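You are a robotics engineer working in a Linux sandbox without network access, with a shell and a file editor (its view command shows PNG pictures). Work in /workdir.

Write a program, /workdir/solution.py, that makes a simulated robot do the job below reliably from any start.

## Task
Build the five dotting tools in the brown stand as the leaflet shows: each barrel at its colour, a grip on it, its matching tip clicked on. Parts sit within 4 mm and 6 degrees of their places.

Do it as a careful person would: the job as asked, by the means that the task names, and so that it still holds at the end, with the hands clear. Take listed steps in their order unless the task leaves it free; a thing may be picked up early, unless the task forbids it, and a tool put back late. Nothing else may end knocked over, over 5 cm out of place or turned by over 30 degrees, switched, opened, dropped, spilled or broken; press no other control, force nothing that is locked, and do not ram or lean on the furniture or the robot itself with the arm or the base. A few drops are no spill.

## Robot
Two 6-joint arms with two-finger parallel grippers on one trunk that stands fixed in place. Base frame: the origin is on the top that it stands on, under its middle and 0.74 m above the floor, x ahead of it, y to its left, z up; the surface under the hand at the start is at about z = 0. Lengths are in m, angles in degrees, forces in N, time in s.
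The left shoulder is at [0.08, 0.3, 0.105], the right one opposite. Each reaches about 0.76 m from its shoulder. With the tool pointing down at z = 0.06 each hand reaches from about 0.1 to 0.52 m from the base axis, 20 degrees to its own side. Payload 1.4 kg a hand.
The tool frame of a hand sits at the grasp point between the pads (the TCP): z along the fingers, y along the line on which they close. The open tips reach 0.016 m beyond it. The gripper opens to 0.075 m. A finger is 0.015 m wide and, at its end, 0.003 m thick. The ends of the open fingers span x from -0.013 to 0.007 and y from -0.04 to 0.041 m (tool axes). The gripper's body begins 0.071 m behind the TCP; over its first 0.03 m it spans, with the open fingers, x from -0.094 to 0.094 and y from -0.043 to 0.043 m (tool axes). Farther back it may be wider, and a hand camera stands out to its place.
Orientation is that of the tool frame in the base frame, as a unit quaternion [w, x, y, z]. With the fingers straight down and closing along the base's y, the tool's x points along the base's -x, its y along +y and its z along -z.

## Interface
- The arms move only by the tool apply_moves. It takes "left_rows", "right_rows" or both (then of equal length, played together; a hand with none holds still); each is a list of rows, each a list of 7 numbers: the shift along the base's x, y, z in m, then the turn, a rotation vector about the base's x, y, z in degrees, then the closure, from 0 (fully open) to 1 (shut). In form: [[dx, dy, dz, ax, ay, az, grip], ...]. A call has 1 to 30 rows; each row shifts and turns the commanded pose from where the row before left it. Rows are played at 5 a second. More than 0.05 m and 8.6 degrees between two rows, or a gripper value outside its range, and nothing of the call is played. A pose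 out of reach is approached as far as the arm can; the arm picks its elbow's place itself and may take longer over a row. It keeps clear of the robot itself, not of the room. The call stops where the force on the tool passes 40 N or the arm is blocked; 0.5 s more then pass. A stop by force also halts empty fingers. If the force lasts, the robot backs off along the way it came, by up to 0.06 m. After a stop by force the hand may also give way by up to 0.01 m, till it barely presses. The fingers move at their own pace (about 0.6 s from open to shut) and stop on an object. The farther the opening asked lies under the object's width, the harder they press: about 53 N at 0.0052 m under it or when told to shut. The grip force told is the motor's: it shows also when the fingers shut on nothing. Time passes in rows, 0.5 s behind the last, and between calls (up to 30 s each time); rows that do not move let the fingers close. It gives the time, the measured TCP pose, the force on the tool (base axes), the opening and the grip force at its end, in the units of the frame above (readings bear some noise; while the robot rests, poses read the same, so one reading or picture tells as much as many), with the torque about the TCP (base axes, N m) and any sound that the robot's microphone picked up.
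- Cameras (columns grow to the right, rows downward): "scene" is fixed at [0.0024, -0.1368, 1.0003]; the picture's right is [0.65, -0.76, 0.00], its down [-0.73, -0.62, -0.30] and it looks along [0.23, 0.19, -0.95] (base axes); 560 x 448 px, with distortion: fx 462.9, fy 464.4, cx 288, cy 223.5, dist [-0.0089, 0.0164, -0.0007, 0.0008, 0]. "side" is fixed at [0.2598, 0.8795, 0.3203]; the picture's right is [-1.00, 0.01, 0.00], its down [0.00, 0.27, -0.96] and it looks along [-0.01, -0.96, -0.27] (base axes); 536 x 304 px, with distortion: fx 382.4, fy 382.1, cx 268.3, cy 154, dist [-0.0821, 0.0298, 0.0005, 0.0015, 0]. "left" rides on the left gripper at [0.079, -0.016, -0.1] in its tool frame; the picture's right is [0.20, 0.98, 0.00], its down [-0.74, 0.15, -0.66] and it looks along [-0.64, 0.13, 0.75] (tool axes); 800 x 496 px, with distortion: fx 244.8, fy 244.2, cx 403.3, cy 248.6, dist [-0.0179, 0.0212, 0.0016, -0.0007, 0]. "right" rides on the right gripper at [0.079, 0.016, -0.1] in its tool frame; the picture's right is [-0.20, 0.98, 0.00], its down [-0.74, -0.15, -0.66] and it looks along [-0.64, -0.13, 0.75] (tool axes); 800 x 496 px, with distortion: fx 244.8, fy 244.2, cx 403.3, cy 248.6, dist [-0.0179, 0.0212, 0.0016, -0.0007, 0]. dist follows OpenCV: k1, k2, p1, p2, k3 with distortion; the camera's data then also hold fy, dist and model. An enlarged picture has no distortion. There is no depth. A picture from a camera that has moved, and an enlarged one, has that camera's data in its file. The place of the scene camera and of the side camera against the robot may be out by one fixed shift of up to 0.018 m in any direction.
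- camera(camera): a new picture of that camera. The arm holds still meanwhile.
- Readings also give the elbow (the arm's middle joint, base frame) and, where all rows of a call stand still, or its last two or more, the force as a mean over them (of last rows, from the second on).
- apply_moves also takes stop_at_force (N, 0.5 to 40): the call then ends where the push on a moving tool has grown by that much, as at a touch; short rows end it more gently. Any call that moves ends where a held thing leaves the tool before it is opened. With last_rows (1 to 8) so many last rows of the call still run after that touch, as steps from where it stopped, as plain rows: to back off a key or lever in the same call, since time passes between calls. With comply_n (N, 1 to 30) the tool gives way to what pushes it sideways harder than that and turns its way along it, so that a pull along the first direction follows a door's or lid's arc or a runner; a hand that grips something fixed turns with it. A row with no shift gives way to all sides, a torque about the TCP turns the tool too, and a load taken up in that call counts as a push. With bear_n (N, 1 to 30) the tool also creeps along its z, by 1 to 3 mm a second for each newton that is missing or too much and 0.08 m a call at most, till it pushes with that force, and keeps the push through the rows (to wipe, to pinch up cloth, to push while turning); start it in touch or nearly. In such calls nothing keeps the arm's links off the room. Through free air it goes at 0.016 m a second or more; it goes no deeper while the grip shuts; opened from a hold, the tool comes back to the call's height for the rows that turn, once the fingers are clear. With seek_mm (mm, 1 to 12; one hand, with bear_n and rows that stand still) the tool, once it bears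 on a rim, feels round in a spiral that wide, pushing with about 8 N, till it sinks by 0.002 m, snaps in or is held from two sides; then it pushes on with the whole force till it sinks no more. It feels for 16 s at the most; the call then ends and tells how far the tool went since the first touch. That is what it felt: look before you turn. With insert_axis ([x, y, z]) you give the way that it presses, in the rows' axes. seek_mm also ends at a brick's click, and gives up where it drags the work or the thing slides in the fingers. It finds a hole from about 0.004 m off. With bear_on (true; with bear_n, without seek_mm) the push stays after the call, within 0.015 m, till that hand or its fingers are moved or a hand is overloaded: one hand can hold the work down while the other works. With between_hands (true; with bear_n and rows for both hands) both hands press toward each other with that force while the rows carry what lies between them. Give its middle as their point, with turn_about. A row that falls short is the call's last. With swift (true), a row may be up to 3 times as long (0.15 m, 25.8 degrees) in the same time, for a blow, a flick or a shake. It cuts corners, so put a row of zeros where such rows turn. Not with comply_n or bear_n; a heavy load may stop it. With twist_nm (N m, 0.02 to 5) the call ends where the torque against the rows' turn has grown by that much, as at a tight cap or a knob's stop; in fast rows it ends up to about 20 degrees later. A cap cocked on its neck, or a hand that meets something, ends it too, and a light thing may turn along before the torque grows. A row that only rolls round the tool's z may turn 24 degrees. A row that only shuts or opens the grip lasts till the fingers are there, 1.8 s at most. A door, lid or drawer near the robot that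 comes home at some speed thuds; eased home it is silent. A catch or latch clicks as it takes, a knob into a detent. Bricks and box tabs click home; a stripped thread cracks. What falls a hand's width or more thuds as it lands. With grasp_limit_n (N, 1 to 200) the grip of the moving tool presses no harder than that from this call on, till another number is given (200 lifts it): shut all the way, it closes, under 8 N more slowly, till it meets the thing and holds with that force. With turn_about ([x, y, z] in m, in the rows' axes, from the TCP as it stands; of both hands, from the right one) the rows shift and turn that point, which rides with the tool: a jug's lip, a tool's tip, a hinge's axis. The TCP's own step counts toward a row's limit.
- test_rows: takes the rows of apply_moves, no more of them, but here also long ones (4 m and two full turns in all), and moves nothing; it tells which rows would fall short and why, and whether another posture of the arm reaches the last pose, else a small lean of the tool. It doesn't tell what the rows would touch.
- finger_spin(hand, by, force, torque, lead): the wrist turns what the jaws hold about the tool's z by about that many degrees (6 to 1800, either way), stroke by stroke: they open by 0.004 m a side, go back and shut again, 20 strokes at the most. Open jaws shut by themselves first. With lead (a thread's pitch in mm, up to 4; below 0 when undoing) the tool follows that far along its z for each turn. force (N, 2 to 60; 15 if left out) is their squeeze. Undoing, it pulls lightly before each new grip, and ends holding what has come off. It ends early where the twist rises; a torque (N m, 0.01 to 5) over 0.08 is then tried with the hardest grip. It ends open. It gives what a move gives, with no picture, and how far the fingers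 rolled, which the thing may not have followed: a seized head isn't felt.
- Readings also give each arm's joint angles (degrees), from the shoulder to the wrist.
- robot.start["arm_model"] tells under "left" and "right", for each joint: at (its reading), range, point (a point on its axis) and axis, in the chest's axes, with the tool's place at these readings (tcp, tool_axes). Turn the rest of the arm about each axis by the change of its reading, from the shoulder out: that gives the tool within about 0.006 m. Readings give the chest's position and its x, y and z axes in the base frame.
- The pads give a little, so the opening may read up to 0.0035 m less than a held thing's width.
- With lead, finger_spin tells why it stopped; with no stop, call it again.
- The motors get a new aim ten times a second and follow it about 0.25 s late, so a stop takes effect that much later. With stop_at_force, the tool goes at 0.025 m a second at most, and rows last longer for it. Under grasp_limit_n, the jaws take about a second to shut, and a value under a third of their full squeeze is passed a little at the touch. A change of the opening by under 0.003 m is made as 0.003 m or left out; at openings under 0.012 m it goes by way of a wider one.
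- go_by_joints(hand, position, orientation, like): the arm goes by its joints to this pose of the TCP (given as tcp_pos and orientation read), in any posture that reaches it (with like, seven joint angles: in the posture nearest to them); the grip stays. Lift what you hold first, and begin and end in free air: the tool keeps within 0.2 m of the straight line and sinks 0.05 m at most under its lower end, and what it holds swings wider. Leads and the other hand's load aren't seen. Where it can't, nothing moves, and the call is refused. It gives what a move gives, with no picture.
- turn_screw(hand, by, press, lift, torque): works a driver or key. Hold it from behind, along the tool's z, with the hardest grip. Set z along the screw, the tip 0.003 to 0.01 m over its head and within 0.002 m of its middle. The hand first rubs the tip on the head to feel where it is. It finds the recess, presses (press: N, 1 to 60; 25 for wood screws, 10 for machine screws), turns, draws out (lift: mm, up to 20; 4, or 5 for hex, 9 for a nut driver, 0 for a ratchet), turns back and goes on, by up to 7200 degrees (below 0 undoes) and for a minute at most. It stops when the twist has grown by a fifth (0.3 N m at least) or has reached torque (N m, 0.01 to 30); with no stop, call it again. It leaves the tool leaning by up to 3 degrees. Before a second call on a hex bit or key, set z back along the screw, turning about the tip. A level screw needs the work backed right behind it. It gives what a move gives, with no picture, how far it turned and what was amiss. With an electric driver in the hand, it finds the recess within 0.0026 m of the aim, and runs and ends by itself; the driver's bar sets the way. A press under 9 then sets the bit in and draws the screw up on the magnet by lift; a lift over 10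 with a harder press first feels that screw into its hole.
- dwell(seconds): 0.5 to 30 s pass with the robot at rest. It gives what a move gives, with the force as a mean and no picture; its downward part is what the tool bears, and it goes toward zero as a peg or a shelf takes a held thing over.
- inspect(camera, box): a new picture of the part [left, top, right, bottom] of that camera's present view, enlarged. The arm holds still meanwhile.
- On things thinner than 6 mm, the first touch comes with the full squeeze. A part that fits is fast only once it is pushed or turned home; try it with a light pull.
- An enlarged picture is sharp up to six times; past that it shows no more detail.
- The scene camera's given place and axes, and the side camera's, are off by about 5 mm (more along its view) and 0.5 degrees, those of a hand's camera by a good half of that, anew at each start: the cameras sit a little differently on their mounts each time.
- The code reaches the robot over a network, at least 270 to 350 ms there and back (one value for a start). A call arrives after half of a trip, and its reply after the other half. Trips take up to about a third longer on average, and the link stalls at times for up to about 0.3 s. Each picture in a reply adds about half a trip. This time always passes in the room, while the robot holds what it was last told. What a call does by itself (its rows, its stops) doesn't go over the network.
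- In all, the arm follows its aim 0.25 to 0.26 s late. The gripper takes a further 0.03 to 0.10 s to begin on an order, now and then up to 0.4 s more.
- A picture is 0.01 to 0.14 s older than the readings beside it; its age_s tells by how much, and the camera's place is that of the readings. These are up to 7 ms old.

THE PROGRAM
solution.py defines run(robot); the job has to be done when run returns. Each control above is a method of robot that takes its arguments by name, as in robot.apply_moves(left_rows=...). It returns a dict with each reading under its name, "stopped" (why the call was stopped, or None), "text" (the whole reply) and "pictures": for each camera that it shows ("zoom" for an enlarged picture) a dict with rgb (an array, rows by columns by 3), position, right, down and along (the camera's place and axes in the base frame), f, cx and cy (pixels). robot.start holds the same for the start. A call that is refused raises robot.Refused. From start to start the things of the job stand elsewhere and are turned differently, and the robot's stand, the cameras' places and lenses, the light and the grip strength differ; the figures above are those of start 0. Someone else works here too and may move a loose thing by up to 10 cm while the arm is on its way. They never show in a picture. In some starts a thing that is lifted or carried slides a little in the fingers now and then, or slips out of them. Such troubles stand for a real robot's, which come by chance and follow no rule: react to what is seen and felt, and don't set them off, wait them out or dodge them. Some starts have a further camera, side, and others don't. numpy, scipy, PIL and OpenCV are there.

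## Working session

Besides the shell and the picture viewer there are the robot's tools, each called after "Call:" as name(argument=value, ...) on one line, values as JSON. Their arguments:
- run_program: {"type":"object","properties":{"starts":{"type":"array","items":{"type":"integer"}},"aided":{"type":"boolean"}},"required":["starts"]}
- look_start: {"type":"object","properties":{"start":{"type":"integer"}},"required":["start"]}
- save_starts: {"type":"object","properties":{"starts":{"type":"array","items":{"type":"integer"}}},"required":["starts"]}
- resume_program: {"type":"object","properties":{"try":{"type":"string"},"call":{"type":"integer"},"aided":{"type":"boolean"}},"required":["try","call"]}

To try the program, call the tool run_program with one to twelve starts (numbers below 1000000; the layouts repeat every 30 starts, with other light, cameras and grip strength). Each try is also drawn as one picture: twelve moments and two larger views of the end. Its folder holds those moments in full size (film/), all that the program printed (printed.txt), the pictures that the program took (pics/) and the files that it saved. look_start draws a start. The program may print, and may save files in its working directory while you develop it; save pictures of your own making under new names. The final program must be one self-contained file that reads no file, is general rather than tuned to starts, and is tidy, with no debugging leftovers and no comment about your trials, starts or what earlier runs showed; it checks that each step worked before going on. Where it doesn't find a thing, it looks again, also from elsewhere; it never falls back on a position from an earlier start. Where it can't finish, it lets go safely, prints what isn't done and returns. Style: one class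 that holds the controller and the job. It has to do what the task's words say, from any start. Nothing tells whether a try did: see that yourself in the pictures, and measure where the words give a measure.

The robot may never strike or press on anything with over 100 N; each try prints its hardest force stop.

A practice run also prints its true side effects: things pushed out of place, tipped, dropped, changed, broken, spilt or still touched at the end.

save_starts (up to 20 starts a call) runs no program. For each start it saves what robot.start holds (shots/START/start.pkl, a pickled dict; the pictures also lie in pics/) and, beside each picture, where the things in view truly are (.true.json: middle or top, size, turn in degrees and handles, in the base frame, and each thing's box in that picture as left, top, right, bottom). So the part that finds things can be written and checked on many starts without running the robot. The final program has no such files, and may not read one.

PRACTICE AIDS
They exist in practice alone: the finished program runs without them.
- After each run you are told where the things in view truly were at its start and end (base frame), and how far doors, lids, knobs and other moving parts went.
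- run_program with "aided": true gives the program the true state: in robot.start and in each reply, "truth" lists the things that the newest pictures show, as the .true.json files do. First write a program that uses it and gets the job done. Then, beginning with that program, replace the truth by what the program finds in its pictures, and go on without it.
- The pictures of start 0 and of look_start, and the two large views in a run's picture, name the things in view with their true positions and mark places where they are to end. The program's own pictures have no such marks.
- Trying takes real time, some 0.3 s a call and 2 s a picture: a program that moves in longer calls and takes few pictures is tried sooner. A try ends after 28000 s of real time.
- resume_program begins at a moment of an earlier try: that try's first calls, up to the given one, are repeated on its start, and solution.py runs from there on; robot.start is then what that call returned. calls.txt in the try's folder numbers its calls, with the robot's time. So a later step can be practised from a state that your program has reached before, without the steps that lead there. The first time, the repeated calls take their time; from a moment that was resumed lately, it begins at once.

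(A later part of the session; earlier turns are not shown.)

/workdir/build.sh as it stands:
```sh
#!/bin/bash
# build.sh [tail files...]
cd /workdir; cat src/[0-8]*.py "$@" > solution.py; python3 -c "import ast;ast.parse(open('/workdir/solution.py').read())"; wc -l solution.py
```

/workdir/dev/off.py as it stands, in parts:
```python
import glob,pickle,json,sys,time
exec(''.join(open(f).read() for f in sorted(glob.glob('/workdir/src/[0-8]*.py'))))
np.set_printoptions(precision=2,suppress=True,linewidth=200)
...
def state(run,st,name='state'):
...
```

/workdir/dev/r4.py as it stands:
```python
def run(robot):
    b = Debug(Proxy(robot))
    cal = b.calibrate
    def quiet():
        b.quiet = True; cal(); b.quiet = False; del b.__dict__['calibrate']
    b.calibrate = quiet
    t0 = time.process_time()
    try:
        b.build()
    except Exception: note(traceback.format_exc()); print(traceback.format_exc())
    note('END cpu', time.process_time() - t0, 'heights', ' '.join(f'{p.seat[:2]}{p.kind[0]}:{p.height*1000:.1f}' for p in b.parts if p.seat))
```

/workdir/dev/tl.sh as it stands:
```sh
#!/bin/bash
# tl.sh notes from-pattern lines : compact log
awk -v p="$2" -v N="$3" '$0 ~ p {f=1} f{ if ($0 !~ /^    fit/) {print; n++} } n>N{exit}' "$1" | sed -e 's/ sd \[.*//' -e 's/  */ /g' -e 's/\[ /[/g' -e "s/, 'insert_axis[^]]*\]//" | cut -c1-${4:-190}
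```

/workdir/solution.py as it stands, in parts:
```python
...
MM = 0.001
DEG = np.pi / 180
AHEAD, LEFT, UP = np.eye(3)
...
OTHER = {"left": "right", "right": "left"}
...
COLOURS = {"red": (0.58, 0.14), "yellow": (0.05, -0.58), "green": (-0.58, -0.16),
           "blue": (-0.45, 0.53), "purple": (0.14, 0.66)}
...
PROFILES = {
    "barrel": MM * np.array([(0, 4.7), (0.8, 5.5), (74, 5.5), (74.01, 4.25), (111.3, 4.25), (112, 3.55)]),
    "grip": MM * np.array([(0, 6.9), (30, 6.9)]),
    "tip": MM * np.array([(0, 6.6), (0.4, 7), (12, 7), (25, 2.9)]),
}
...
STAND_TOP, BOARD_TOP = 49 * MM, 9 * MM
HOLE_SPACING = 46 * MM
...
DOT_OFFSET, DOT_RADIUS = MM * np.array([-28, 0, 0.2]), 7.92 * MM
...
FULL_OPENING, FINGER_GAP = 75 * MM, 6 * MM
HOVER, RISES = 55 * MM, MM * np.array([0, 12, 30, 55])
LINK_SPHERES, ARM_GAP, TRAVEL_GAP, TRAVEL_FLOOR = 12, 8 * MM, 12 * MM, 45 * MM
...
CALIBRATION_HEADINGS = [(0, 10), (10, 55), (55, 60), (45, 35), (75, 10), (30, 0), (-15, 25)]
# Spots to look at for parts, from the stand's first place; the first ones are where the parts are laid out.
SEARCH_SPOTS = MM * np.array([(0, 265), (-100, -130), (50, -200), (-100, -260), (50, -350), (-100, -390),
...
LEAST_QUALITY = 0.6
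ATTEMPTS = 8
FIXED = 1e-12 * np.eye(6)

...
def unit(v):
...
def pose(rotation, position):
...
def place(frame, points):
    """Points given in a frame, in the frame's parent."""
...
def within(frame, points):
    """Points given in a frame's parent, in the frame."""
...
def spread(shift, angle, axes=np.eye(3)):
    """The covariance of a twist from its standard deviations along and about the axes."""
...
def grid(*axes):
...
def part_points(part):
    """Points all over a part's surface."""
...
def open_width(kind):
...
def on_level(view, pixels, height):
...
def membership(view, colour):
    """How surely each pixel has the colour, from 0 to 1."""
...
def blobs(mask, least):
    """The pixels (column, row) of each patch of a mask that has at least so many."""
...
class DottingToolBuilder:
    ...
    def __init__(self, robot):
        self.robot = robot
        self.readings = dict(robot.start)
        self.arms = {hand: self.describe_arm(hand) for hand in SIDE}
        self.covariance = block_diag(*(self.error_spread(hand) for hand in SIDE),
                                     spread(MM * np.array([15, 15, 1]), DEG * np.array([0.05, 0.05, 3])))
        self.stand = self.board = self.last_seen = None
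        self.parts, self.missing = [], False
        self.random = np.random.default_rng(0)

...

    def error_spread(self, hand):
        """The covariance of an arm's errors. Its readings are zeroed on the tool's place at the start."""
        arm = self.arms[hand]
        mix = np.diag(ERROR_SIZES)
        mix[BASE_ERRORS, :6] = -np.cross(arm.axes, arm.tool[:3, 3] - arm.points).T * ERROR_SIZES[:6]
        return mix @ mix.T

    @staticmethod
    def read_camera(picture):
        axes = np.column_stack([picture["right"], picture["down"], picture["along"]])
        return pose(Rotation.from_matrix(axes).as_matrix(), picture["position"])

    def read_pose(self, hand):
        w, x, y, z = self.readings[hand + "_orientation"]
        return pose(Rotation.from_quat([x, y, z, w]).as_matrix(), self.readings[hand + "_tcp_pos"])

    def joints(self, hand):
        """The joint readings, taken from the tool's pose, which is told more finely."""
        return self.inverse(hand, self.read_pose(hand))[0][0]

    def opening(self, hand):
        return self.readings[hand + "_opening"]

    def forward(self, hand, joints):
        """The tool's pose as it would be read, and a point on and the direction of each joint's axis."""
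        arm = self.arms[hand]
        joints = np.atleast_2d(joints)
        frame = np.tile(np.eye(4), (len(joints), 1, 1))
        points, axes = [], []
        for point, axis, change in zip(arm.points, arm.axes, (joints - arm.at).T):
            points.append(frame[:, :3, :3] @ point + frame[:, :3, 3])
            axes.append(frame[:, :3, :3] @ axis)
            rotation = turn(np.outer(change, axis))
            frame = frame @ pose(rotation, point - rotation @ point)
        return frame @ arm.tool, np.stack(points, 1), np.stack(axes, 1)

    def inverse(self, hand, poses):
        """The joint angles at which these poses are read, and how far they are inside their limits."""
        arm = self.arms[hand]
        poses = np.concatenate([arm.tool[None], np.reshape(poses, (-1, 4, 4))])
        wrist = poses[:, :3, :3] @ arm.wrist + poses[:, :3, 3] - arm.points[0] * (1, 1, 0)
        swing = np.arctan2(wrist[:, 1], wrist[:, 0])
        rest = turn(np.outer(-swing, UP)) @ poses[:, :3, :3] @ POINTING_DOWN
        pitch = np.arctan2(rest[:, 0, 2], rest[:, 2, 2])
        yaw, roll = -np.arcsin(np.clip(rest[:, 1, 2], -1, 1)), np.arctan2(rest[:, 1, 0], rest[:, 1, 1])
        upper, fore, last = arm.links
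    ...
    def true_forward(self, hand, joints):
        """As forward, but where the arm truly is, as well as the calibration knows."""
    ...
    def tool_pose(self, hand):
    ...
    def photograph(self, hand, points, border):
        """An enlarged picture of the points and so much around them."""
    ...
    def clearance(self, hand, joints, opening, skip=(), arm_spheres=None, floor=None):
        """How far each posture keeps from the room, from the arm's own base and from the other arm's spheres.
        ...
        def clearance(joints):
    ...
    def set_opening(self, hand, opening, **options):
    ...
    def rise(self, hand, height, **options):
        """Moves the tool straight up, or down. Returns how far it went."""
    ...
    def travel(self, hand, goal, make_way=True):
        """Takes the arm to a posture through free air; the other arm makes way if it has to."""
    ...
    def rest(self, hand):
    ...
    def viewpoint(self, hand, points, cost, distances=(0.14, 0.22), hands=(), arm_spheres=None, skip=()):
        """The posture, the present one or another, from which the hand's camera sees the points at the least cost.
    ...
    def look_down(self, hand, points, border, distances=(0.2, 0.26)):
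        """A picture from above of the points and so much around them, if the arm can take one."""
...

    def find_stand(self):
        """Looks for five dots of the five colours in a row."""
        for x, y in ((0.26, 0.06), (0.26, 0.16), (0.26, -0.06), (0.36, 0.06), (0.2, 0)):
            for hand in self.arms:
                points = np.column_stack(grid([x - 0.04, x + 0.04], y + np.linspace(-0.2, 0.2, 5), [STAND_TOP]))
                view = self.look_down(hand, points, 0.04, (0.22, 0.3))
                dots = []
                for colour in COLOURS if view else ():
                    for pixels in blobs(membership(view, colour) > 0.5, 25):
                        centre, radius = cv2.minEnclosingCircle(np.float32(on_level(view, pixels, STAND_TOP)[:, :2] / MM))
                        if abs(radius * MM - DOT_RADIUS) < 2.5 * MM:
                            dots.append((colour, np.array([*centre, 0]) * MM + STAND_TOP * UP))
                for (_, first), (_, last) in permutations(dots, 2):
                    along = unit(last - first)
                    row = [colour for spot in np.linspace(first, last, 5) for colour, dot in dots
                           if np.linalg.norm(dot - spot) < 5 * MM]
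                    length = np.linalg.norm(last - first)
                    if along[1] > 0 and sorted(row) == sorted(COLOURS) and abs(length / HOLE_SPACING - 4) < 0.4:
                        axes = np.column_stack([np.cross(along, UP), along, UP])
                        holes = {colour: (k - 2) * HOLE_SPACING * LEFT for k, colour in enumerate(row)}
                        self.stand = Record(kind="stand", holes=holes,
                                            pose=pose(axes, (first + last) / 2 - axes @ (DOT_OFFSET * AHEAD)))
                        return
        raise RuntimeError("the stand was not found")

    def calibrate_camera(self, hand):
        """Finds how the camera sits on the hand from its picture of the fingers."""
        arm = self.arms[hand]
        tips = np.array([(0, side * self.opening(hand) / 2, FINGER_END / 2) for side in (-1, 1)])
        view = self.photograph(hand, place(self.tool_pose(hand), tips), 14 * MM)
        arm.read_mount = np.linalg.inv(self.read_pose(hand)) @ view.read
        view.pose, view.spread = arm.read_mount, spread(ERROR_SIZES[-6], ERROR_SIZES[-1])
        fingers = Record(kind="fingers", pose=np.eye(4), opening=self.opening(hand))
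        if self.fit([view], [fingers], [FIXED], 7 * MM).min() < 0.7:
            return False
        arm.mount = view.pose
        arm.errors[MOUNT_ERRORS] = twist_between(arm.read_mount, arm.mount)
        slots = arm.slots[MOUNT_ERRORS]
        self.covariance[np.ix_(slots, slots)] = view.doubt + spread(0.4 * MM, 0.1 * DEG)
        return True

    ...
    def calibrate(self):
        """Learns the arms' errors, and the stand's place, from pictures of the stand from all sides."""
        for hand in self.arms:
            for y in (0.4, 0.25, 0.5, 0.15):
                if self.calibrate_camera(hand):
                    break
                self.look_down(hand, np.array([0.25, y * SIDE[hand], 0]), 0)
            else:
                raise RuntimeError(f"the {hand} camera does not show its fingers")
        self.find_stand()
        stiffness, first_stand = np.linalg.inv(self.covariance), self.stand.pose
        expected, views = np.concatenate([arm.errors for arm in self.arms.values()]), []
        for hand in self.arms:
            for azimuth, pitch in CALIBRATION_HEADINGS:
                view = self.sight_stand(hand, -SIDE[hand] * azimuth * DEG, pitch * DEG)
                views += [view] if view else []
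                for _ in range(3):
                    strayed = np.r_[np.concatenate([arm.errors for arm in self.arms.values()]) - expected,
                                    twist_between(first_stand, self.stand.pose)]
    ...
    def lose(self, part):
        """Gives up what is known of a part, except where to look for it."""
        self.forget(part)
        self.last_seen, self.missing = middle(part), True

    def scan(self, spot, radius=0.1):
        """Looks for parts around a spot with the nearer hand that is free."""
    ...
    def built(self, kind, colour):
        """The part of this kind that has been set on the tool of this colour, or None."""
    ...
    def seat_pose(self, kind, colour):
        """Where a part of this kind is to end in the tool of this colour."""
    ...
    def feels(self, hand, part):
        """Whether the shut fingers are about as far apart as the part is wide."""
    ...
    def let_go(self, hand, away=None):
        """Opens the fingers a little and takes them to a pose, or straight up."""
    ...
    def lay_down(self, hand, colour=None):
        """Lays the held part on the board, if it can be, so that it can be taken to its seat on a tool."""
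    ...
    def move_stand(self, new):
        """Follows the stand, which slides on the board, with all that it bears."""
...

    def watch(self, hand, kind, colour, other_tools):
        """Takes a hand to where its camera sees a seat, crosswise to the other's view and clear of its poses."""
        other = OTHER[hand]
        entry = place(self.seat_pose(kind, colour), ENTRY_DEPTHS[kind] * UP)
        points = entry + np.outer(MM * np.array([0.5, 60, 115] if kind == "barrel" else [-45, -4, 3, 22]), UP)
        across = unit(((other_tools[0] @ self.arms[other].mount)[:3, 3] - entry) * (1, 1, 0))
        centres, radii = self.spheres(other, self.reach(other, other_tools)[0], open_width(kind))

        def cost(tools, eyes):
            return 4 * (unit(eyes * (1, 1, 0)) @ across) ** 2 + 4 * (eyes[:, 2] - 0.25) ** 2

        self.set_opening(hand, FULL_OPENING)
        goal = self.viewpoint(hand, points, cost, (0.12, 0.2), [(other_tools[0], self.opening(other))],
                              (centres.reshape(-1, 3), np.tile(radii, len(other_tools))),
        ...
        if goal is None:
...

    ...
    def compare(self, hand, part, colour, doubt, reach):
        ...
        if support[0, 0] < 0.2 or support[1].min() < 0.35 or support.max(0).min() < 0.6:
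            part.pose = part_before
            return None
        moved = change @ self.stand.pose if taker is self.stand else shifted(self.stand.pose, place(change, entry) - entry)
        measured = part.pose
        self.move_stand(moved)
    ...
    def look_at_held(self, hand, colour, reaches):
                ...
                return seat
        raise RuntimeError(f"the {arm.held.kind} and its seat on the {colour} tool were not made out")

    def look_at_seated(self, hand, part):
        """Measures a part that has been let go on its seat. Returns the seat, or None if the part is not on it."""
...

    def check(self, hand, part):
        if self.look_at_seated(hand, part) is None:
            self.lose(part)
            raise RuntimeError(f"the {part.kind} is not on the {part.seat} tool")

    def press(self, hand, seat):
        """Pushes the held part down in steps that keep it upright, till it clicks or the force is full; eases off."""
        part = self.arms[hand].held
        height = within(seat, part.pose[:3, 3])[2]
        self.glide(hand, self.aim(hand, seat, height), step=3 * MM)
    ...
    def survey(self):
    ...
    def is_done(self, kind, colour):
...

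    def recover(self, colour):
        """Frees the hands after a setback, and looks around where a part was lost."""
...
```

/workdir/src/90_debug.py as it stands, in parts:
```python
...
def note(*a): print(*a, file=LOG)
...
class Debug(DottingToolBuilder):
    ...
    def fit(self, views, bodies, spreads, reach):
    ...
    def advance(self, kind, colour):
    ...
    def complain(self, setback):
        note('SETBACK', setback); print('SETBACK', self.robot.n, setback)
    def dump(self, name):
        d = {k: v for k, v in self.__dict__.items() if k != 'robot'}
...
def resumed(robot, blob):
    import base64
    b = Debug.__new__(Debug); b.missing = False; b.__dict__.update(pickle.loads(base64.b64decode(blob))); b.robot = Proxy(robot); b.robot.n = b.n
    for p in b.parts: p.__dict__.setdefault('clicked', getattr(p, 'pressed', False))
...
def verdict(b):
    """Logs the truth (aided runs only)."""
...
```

```bash
cd /workdir; dev/tl.sh runs/018_start0/notes.txt "ADVANCE" 110 175 | sed -e "s/ g=[01].[0-9]*//" -e 's/ o 0.0[0-9]* [0-9.]*//'
```

```text
ADVANCE tip blue call 684
 #685 t=969.4 l n=1 d=[0. 0. 0.] w=[0. 0. 0.] p [351.9 112.9 178.5] dr [0. 0. 0.] F [-0.7, -0.3, 0.8] 
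 #686 t=973.6 r n=16 d=[22.7 -336.4 25.6] w=[-16.8 54.1 -43.7] p [331.2 -330.3 223.3] dr [0. 0. 0.] F [-1.8, 1.0, -1.7] 
 #687 t=975.5 l n=5 d=[-48.1 -84.4 24. ] w=[16.5 18.1 -15.2] p [303.5 28.5 202.4] dr [16.3 18.1 -15.1] F [-1.1, 1.4, -1.6] 
 #688 t=977.0 r n=1 d=[0. 0. 0.] w=[0. 0. 0.] p [331.2 -330.3 223.3] dr [0. 0.1 -0.1] F [-0.4, 0.2, 2.0] 
 #689 t=980.3 r n=11 d=[-41.6 260. -35.2] w=[11.3 -40. 32.6] p [289.7 -70.9 188. ] dr [11.5 -43. 27.9] F [1.1, 1.9, 0.8] 
 >> off [0.22 0.08 5.48] tilt [-1.03 -1.77] seat [319.03 11.43 123.09] [0.4 -0.15] sup [[0.88, 0.93], [0.89, 0.92]]
 #692 t=983.4 l n=4 d=[9.4 -11.2 -35.2] w=[11.2 9. 0.1] p [312.7 16.8 168.2] dr [11. 9. 0.1] F [-1.0, 2.5, -1.0] 
 #693 t=985.1 l n=4 d=[2.6 -2.8 -16.4] w=[4.8 3.9 -0. ] p [315.4 13.3 151.7] dr [5.1 3.9 -0.1] F [-2.8, 3.3, -1.4] 
 #694 t=986.3 l n=1 d=[0. 0. 0.] w=[0. 0. 0.] p [315.6 13.3 151.4] dr [-0.2 -0.1 -0. ] F [1.6, -1.3, 3.6] 
 >> off [0.25 0.16 5.04] tilt [-0.18 -1.34] seat [318.78 11.48 123.08] [0.75 0.06] sup [[0.75, 0.98], [0.62, 0.92]]
 #697 t=988.9 l n=1 d=[-0.2 0.3 -0. ] w=[-1.3 0.2 0. ] p [315.5 14.7 151.3] dr [-0.9 0.3 0.1] F [1.6, -2.3, 4.4] 
 #698 t=990.1 l n=2 d=[-0.1 -1.2 -3.5] w=[-0.4 -0.1 0. ] p [316.2 12.4 150.6] dr [-0.9 -0.5 -0.1] F [1.7, -2.2, 7.1] 
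 #699 t=991.4 l n=2 d=[-0.8 1.1 -3.5] w=[0.4 0.4 -0. ] p [316.5 12.3 149.5] dr [-0.5 -0.3 -0. ] F [0.4, -1.5, 10.6] 
 #700 t=992.6 l n=2 d=[-1.1 1.2 -3.4] w=[0.9 0.7 -0. ] p [316.4 12. 147.7] dr [0.3 0.5 0.1] F [-1.4, 0.7, 12.7] 
 #701 t=993.9 l n=2 d=[-1. 1.5 -3.5] w=[0.6 0.2 -0. ] p [316.6 11.9 146.5] dr [-0.1 -0.2 0. ] F [1.1, -0.4, 18.4] 
 #702 t=995.2 l n=2 d=[-1.2 1.5 -3.5] w=[0.7 0.4 -0. ] p [315.4 13. 143.5] dr [0.6 0.5 0. ] F [-0.8, -1.0, 15.9] {'heard': 'snap'}
 #703 t=996.5 l n=2 d=[4. -4.1 12.3] w=[-2.1 -1.7 0. ] p [315.7 12.9 147. ] dr [0. 0. 0.] F [-1.5, 2.1, 0.1] 
 #704 t=997.8 l n=1 d=[0. 0. 0.] w=[0. 0. 0.] p [315.4 13.2 146.6] dr [0. 0. 0.] F [0.0, 0.3, 0.2] 
 #705 t=999.7 l n=5 d=[-11.3 14.3 54.2] w=[-14.1 -13.1 0.1] p [303.1 29.6 200.2] dr [-13.7 -12.8 0.1] F [0.4, -1.2, 0.1] 
 >> off [0.29 -0.12 0.08] tilt [0.03 0.78] seat [317.96 12.54 123.09] [0.33 0.02] sup [[0.84, 1.0], [1.0, 0.8]]
ADVANCE tip purple call 707
TAKE right purple tip [230.1 -179.7 15.33] [0.14 -0.97 -0.21] cost 0.75 grasp pitch 72 direct
 #708 t=1003.1 r n=1 d=[0. 0. 0.] w=[0. 0. 0.] p [289.4 -70.2 188. ] dr [0.2 -0.1 0.1] F [-0.1, 0.2, -0.1] 
 #709 t=1008.4 r n=22 d=[-53.4 -115.7 -105.8] w=[20.7 114.9 -75.9] p [236.1 -186.5 81.8] dr [51.6 105.2 -73.6] F [1.8, 0.8, 0.2] 
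 detect pic 710 put:0.99
 #711 t=1011.7 r n=3 d=[-3.3 0.1 -34.7] w=[-0.4 -0.1 -1.9] {'stop_at_force': 15} p [231.8 -186. 48.3] dr [-0.1 -0.1 -1.8] F [0.3, -0.4, 0.9] 
 #713 t=1014.2 r n=3 d=[1.7 0.8 -22.8] w=[-1.5 -0.1 0.1] {'stop_at_force': 12} p [233.7 -184.7 25.5] dr [-1.2 0.2 -0.2] F [-0.5, -0.1, 0.9] 
 #714 t=1015.5 r n=1 d=[0. 0. 0.] w=[0. 0. 0.] p [232.9 -184.8 25.4] dr [-0.2 0. -0.1] F [0.9, -1.3, 0.1] 
 #715 t=1017.2 r n=4 d=[-0.8 -0. 55.4] w=[-0. -0. -0.] p [232.8 -184.5 79.6] dr [0.1 -0.1 -0. ] F [-0.5, -0.5, -1.4] 
 in hand: pitch 70.2 depth 3.0 (3.0) height 10.7 (10.5)
ADVANCE tip purple call 716
 #717 t=1023.5 r n=23 d=[78.1 142.7 89. ] w=[-33. -124.4 76. ] p [311.9 -43.4 168.3] dr [-34.7 -113. 91.3] F [0.7, 1.0, 1.2] 
 #718 t=1025.0 l n=1 d=[0. 0. 0.] w=[0. 0. 0.] p [303.6 29.3 200.8] dr [0.1 -0. 0. ] F [0.9, 0.5, 0.3] 
 #719 t=1027.0 l n=5 d=[71.3 21.6 -33.7] w=[-3.4 -4.3 27.9] p [374.3 50.7 168. ] dr [-3.7 -4.4 27.4] F [-0.5, -0.7, 0.6] 
 >> off [1.79 -2. 25.42] tilt [-0.06 0.68] seat [317.65 -33.55 122.33] [0.54 -0.05] sup [[0.64, 0.97], [0.91, 0.96]]
 #722 t=1029.9 r n=2 d=[-1.7 2.1 -16.1] w=[0.7 0.1 0. ] p [309. -40.9 152.8] dr [0.5 -0.3 0.1] F [0.6, -0.9, 2.0] 
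 >> off [0.43 -0.46 10.37] tilt [-0.28 0.08] seat [317.12 -32.42 122.65] [0.49 -0.09] sup [[0.59, 1.0], [0.76, 0.96]]
 #725 t=1032.5 r n=1 d=[-0.3 0.5 -0.8] w=[0.1 0.3 0. ] p [309.6 -40.9 151.2] dr [0.2 0.5 0. ] F [-0.9, -1.1, 0.1] 
 >> off [-0.03 0.46 9.73] tilt [0.16 -0.59] seat [318.18 -33.13 122.24] [0.55 0.02] sup [[0.59, 0.8], [0.81, 0.91]]
 #728 t=1035.3 r n=3 d=[0.1 0.1 -7.3] w=[-0. 0. 0.] p [310.9 -38.6 149.2] dr [0.6 -0.9 0.1] F [0.5, 0.4, 1.9] 
 #729 t=1036.8 r n=3 d=[-7.4 -7.5 -19.2] w=[-3.5 3.7 -0.1] p [309.5 -39.5 146.8] dr [-0.7 0.6 -0.3] F [0.0, -1.1, 4.1] 
 >> off [-0.01 -0.03 4.06] tilt [-0.96 -1.71] seat [318.37 -31.5 123.05] [1.36 0.73] sup [[0.64, 0.9], [0.77, 0.57]]
 #732 t=1039.8 r n=3 d=[7.4 7.5 19.2] w=[3.5 -3.7 0.1] p [310.4 -39.1 148.2] dr [0.7 -0.4 0.2] F [1.2, 0.7, 2.0] 
 #733 t=1041.0 r n=1 d=[0. 0. 0.] w=[0. 0. 0.] p [310.2 -39.3 145.6] dr [-0.4 0.3 -0.1] F [-1.4, -1.1, -1.0] 
 #734 t=1042.7 r n=4 d=[-0.8 -0.7 55.2] w=[0. -0. 0.] p [308.7 -40.7 198.9] dr [-0.2 0.3 0.1] F [-0.3, -0.8, 0.2] 
 >> off [0.03 -0.01 5.27] tilt [-1.62 -2.77] seat [316.88 -33.13 123.09] [0.52 -0.1 ] sup [[0.84, 0.85], [0.88, 0.76]]
ADVANCE tip purple call 736
 #737 t=1047.3 l n=11 d=[-43.1 279.4 53.8] w=[1.5 5.8 22.6] p [331.7 330.4 220.7] dr [1.5 6. 22.8] F [0.9, 0.7, 2.4] 
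 #738 t=1049.6 r n=7 d=[-6.1 -8.3 2.6] w=[-30.9 25. 0.7] p [303. -48.7 203.1] dr [-30.8 24.6 0.6] F [-1.5, -2.7, -2.4] 
 #739 t=1053.5 l n=14 d=[-97.2 -313.5 -29. ] w=[-34.3 -43.9 -78.9] p [234.4 16.8 191.5] dr [-38. -43.1 -77.3] F [0.7, -0.4, 0.0] 
 >> off [-0.08 0.11 4.2 ] tilt [-1.6 -2.76] seat [317.49 -33.56 123.08] [0.76 0.1 ] sup [[0.85, 0.76], [0.99, 1.0]]
 #742 t=1056.7 r n=4 d=[9.2 10.5 -36.2] w=[-10.9 9.2 -0. ] p [312.2 -39. 166.3] dr [-10.7 9.2 -0.2] F [-2.0, -1.9, -0.4] 
 #743 t=1058.4 r n=4 d=[2.4 3.7 -14.9] w=[-4.8 3.9 0.2] p [315. -35.3 151.9] dr [-5. 4. 0.1] F [-3.0, -3.6, -1.9] 
 #744 t=1059.7 r n=1 d=[0. 0. 0.] w=[0. 0. 0.] p [315. -35.3 151.4] dr [-0.1 0.2 -0. ] F [-1.1, -0.4, -0.6] 
 >> off [0.45 -0.65 4.98] tilt [-2.16 -2.66] seat [316.96 -34.8 123.08] [0.86 0.03] sup [[0.62, 0.84], [0.74, 0.99]]
 #747 t=1062.3 r n=1 d=[0.1 1.4 0.1] w=[-2.7 2.2 0. ] p [314.6 -34.1 151.6] dr [-2.6 2. 0.2] F [-2.0, -3.8, 0.6] 
 #748 t=1063.5 r n=2 d=[0.5 0.2 -3.5] w=[-0. 0.2 0. ] p [314.8 -33.5 150.6] dr [0.1 0.2 0. ] F [-1.8, -2.7, 4.3] 
 #749 t=1064.8 r n=2 d=[0.3 -0.3 -3.5] w=[-0.1 0.1 0. ] p [315. -34.2 149.1] dr [-0.1 -0. -0.2] F [1.2, -0.2, 10.1] 
 #750 t=1066.0 r n=2 d=[0.1 0.4 -3.5] w=[0. 0.1 0. ] p [315.4 -34.8 147.3] dr [0.2 -0.1 0. ] F [0.1, 1.4, 13.9] 
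 #751 t=1067.4 r n=2 d=[-0.3 1. -3.5] w=[-0.1 0.1 0. ] p [314.8 -34.3 143.4] dr [-0.2 0.1 -0. ] F [1.5, 0.5, 12.5] {'heard': 'snap'}
 #752 t=1068.6 r n=2 d=[-0.7 -1.3 8.9] w=[0.3 -0.5 -0. ] p [314.9 -33.8 146.6] dr [-0. 0.1 0.2] F [-1.1, -2.1, 0.0] 
 #753 t=1069.9 r n=1 d=[0. 0. 0.] w=[0. 0. 0.] p [315.2 -33.8 147. ] dr [0. -0.1 -0. ] F [0.2, -0.3, -0.3] 
 #754 t=1072.0 r n=6 d=[-12. -15.2 53.7] w=[18.4 -15.2 -0.1] p [302.2 -49.6 200. ] dr [18.2 -14.9 -0.1] F [0.6, 2.1, 1.4] 
 >> off [0.34 0.06 -1.39] tilt [1.5 -0.4] seat [317.81 -34.5 123.09] [0.2 0.11] sup [[0.93, 1.0], [1.0, 1.0]]
 #757 t=1077.2 l n=14 d=[97.1 313.4 29.9] w=[34.3 43.5 78.5] p [331.5 328.4 221.5] dr [37.8 42.5 76.6] F [-0.4, -0.5, -0.9] 
 #758 t=1080.3 r n=11 d=[29.1 -280.6 22. ] w=[-0.3 0.8 -50.1] p [332.4 -329.6 222.8] dr [-0.3 0.4 -50.1] F [1.6, 0.8, 1.0] 
TRUE red tool barrel [0.317, 0.15, 0.075] tilt 0 z [0.019, 0.131]
TRUE white ribbed grip [0.317, 0.15, 0.108] tilt 0 z [0.093, 0.123]
TRUE red ball tip [0.317, 0.15, 0.142] tilt 1 z [0.123, 0.161]
TRUE yellow tool barrel [0.317, 0.104, 0.075] tilt 0 z [0.019, 0.131]
TRUE white ribbed grip [0.317, 0.104, 0.108] tilt 0 z [0.093, 0.123]
TRUE yellow ball tip [0.316, 0.104, 0.142] tilt 1 z [0.123, 0.161]
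TRUE brown tool stand [0.31, 0.058, 0.029] tilt 0 z [0.009, 0.049]
TRUE green tool barrel [0.316, 0.058, 0.075] tilt 0 z [0.019, 0.131]
TRUE white ribbed grip [0.316, 0.058, 0.108] tilt 0 z [0.093, 0.123]
TRUE green ball tip [0.316, 0.058, 0.143] tilt 2 z [0.123, 0.162]
TRUE blue tool barrel [0.316, 0.012, 0.075] tilt 0 z [0.019, 0.131]
TRUE white ribbed grip [0.316, 0.012, 0.108] tilt 0 z [0.093, 0.123]
TRUE blue ball tip [0.315, 0.013, 0.143] tilt 1 z [0.124, 0.163]
TRUE purple tool barrel [0.315, -0.034, 0.075] tilt 0 z [0.019, 0.131]
TRUE white ribbed grip [0.315, -0.034, 0.108] tilt 0 z [0.093, 0.123]
TRUE purple ball tip [0.316, -0.034, 0.143] tilt 1 z [0.123, 0.163]
```

```bash
cd /workdir && cp -r src /tmp/src_bak3 && cat > /tmp/ed.py <<'EOF'
def sub(p, a, b):
    s=open(p).read(); assert a in s, (p, a); open(p,'w').write(s.replace(a,b))
def cut(p, a, b, new):
    s=open(p).read(); i=s.index(a); j=s.index(b,i) if b else len(s); open(p,'w').write(s[:i]+new+s[j:])
H,A,V,M,C,P,L,D,J,G=('/workdir/src/'+n+'.py' for n in '00_head 10_arm 20_vision 30_motion 40_calibrate 50_parts 60_plan 70_handle 80_job 90_debug'.split())
EOF
python3 - <<'EOF'
exec(open('/tmp/ed.py').read())
sub(H,'ATTEMPTS = 8\n','MOST_STEPS, MOST_SETBACKS, PASSES = 18, 5, 3\n')
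sub(H,'# Spots to look at for parts','STAND_SPOTS = [(0.26, 0.06), (0.26, 0.16), (0.26, -0.06), (0.36, 0.06), (0.2, 0)]\n# Spots to look at for parts')
sub(A,'self.parts, self.missing = [], False','self.parts, self.poor_sights = [], []\n        self.part_missing = self.seat_missing = False')
cut(C,'    def find_stand(self','    def calibrate_camera(self','''    @staticmethod
    def row_of_dots(view):
        """The stand's pose and its holes by colour, if the picture shows five dots of the five colours in a row."""
        dots = []
        for colour in COLOURS:
            for pixels in blobs(membership(view, colour) > 0.5, 25):
                centre, radius = cv2.minEnclosingCircle(np.float32(on_level(view, pixels, STAND_TOP)[:, :2] / MM))
                if abs(radius * MM - DOT_RADIUS) < 2.5 * MM:
                    dots.append((colour, np.array([*centre, 0]) * MM + STAND_TOP * UP))
        for (_, first), (_, last) in permutations(dots, 2):
            along, length = unit(last - first), np.linalg.norm(last - first)
            row = [colour for spot in np.linspace(first, last, 5) for colour, dot in dots
                   if np.linalg.norm(dot - spot) < 5 * MM]
            if along[1] > 0 and sorted(row) == sorted(COLOURS) and abs(length / HOLE_SPACING - 4) < 0.4:
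                axes = np.column_stack([np.cross(along, UP), along, UP])
                holes = {colour: (k - 2) * HOLE_SPACING * LEFT for k, colour in enumerate(row)}
                return Record(kind="stand", holes=holes, pose=pose(axes, (first + last) / 2 - axes @ (DOT_OFFSET * AHEAD)))
        return None

    def find_stand(self):
        """Looks for the stand from one place after another."""
        for x, y in STAND_SPOTS:
            for hand in sorted(self.arms, key=lambda hand: bool(self.arms[hand].held)):
                points = np.column_stack(grid([x - 0.04, x + 0.04], y + np.linspace(-0.2, 0.2, 5), [STAND_TOP]))
                view = self.look_down(hand, points, 0.04, (0.22, 0.3))
                stand = view and self.row_of_dots(view)
                if stand:
                    return stand, view
        raise RuntimeError("the stand was not found")

''')
sub(C,'''        self.find_stand()
''','''        self.stand = self.find_stand()[0]
''')
sub(P,'self.last_seen, self.missing =','self.last_seen, self.part_missing =')
sub(D,'''            return 4 * (unit(eyes * (1, 1, 0)) @ across) ** 2 + 4 * (eyes[:, 2] - 0.25) ** 2
''','''            tried = sum(3 * np.exp((eyes @ sight - 1) / 0.04) for sight in self.poor_sights)
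            return 4 * (unit(eyes * (1, 1, 0)) @ across) ** 2 + 4 * (eyes[:, 2] - 0.25) ** 2 + tried
''')
sub(D,'''            part.pose = part_before
            return None
''','''            part.pose = part_before
            self.poor_sights.append(unit(views[1].pose[:3, 3] - entry))
            return None
''')
sub(D,'''        raise RuntimeError(f"the {arm.held.kind} and its seat''','''        self.seat_missing = True
        raise RuntimeError(f"the {arm.held.kind} and its seat''')
sub(D,'''    def watch(self''','''    def find_stand_again(self):
        stand, view = self.find_stand()
        self.move_stand(stand.pose)
        view.spread = FIXED
        stand.pose = self.stand.pose
        if self.fit([view], [stand], [spread(MM * np.array([4, 4, 1]), DEG * np.array([0.3, 0.3, 2]))], 6 * MM) > 0.5:
            self.move_stand(stand.pose)

    def watch(self''')
cut(D,'    def check(self','    def press(self','''    def check(self, hand, part):
        """Makes sure that a part is on its seat; if it is not made out, the other hand looks from elsewhere."""
        if self.look_at_seated(hand, part) is None:
            self.watch(OTHER[hand], part.kind, part.seat, self.tool_pose(hand)[None])
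            if self.look_at_seated(hand, part) is None:
                self.lose(part)
                raise RuntimeError(f"the {part.kind} is not on the {part.seat} tool")

''')
cut(J,'    def recover(self',None,'''    def free_hands(self, colour):
        """Opens fingers that hold nothing or hold a part on its seat, and lifts the hands clear."""
        for hand, arm in self.arms.items():
            part = arm.held
            if part and (part.seat or not self.feels(hand, part)):
                arm.held, seat = None, self.seat_pose(part.kind, colour)
                if np.hypot(*within(seat, part.pose[:3, 3])[:2]) < 4 * MM:
                    part.seat, part.pose, part.height = colour, seat, np.inf
                else:
                    self.lose(part)
            if not arm.held and arm.closure == 1:
                self.set_opening(hand, open_width("grip"))
            if self.clearance(hand, self.joints(hand), self.opening(hand), floor=TRAVEL_FLOOR)[0] < 0:
                self.rise(hand, HOVER)

    def recover(self, colour, start_over):
        """Frees the hands after a setback and looks for what went missing. To start over, lays the part down."""
        self.free_hands(colour)
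        if self.seat_missing:
            self.seat_missing = False
            self.find_stand_again()
        if self.part_missing:
            self.part_missing = False
            self.scan(self.last_seen)
        for hand, arm in self.arms.items():
            if arm.held and start_over:
                self.lay_down(hand, colour)

    def build_in(self, kind, colour):
        """Works at one part of one tool till it is home or too much has gone wrong; the hands end empty."""
        self.poor_sights, setbacks, troubled = [], 0, False
        for step in range(MOST_STEPS + MOST_SETBACKS):
            giving_up = step >= MOST_STEPS or setbacks >= MOST_SETBACKS
            try:
                if troubled or giving_up:
                    self.recover(colour, start_over=giving_up or setbacks % 2 == 0)
                troubled = False
                if giving_up or self.is_done(kind, colour):
                    return
                self.advance(kind, colour)
            except (RuntimeError, self.robot.Refused) as setback:
                self.complain(setback)
                setbacks, troubled = setbacks + 1, True
        raise RuntimeError(f"the hands could not be freed of the {kind} for the {colour} tool")

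    def complain(self, setback):
        print(f"Setback: {setback}.")

    def look_over_tools(self):
        """Looks at the row of tools from the front, and doubts each part that neither hand's picture bears out."""
        unseen = [part for part in self.parts if part.seat]
        for hand in self.arms:
            if not unseen:
                break
            points = np.vstack([place(part.pose, np.outer((0, PROFILES[part.kind][-1, 0]), UP)) for part in unseen])
            self.set_opening(hand, FULL_OPENING)
            goal = self.viewpoint(hand, points, lambda tools, eyes: 6 * np.abs(eyes[:, 1]) + 2 * eyes[:, 2] ** 2,
                                  (0.15, 0.24), skip=[self.stand, *unseen])
            if goal is not None:
                self.travel(hand, goal)
                view = self.photograph(hand, points, 20 * MM)
                view.spread = FIXED
                unseen = [part for part in unseen
                          if self.fit([view], [Record(**vars(part))], [spread(2 * MM, DEG)], 6 * MM) < 0.5]
        for part in unseen:
            self.doubted(part)
            if not self.built("tip", part.seat) or part.kind == "tip":
                part.height = np.inf

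    def doubted(self, part):
        pass

    def steps_left(self):
        """(kind, colour) of what is not done, in the leaflet's order."""
        from_right = list(self.stand.holes if self.stand else COLOURS)
        return [(kind, colour) for kind in PROFILES for colour in (from_right if kind == "barrel" else from_right[::-1])
                if not self.is_done(kind, colour)]

    def build(self):
        try:
            self.calibrate()
            self.survey()
            for _ in range(PASSES):
                for kind, colour in self.steps_left():
                    if next((step for step in self.steps_left() if step[1] == colour), None) == (kind, colour):
                        self.build_in(kind, colour)
                self.look_over_tools()
                if not self.steps_left():
                    break
        except (RuntimeError, self.robot.Refused) as trouble:
            print(f"Stopping: {trouble}.")
        self.withdraw()
        for kind, colour in self.steps_left():
            print(f"Not done: the {colour} tool's {kind} is not in its place.")

    def withdraw(self):
        """Takes both hands, empty, away from the work."""
        for hand, arm in self.arms.items():
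            try:
                if arm.held:
                    self.rise(hand, -part_points(arm.held)[:, 2].min(), step=5 * MM, stop_at_force=6)
                    self.let_go(hand)
                self.rest(hand)
            except (RuntimeError, self.robot.Refused) as trouble:
                print(f"The {hand} hand stays where it is: {trouble}.")
''')
sub(G,'''    def dump(self''','''    def doubted(self, part):
        note('DOUBTED', part.kind, part.seat)
    def dump(self''')
sub(G,'b.missing = False;','b.part_missing = b.seat_missing = False; b.poor_sights = [];')
sub(G,"note('SETBACK', setback); print('SETBACK', self.robot.n, setback)","note('SETBACK', self.robot.n, setback)")
s=open('/workdir/dev/r4.py').read()
open('/workdir/dev/r4.py','w').write(s+'''    if robot.start.get('truth'): verdict(b)
''')
EOF
./build.sh src/90_debug.py dev/r4.py; python3 -m pyflakes solution.py 2>/dev/null | head; cat > dev/p4.py <<'EOF'
exec(open('/workdir/dev/off.py').read())
b=state('018',0,'st736'); b.poor_sights=[]
unseen=[p for p in b.parts if p.seat]
for hand in b.arms:
    points = np.vstack([place(part.pose, np.outer((0, PROFILES[part.kind][-1, 0]), UP)) for part in unseen])
    t=time.time()
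    goal = b.viewpoint(hand, points, lambda tools, eyes: 6 * np.abs(eyes[:, 1]) + 2 * eyes[:, 2] ** 2,(0.15, 0.24), skip=[b.stand, *unseen])
    T=b.true_forward(hand,goal)[0][0]; print(hand,(T@b.arms[hand].mount)[:3,3],T[:3,2],time.time()-t)
EOF
python3 dev/p4.py
```

```text
1815 solution.py
left [0.12 0.06 0.16] [ 0.81 -0.26 -0.53] 0.040025949478149414
right [0.16 0.06 0.11] [ 0.89 -0.11 -0.44] 0.0376286506652832
```

```bash
cd /workdir; ls; ls src dev; wc -l src/*.py; cat build.sh; cat dev/r4.py
```

```text
build.sh
dev
m.py
pics
res.sh
runs
shots
solution.py
src
start0
v
dev:
base.py
c3.pkl
c3.py
c4.py
c5.py
c6.py
cal.pkl
cal.py
cal2.py
col.py
col2.py
d1.py
d2.py
d3.py
d4.py
d5.py
d6.py
e1.py
e2.py
e3.py
e4.py
f1.py
f2.py
g1.py
g2.py
k1.py
kin.py
off.py
p1.py
p2.py
p3.py
p4.py
pic.py
pnp.py
q1.py
q2.py
r1.py
r2.py
r3.py
r4.py
s1.py
t1.py
t2.py
t3.py
t4.py
t5.py
tl.sh
vis.py

src:
00_head.py
10_arm.py
20_vision.py
30_motion.py
40_calibrate.py
50_parts.py
60_plan.py
70_handle.py
80_job.py
90_debug.py
  442 src/00_head.py
  122 src/10_arm.py
  155 src/20_vision.py
  217 src/30_motion.py
  114 src/40_calibrate.py
  132 src/50_parts.py
  114 src/60_plan.py
  296 src/70_handle.py
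  134 src/80_job.py
   77 src/90_debug.py
 1803 total
#!/bin/bash
# build.sh [tail files...]
cd /workdir; cat src/[0-8]*.py "$@" > solution.py; python3 -c "import ast;ast.parse(open('/workdir/solution.py').read())"; wc -l solution.py
def run(robot):
    b = Debug(Proxy(robot))
    cal = b.calibrate
    def quiet():
        b.quiet = True; cal(); b.quiet = False; del b.__dict__['calibrate']
    b.calibrate = quiet
    t0 = time.process_time()
    try:
        b.build()
    except Exception: note(traceback.format_exc()); print(traceback.format_exc())
    note('END cpu', time.process_time() - t0, 'heights', ' '.join(f'{p.seat[:2]}{p.kind[0]}:{p.height*1000:.1f}' for p in b.parts if p.seat))
    if robot.start.get('truth'): verdict(b)
```

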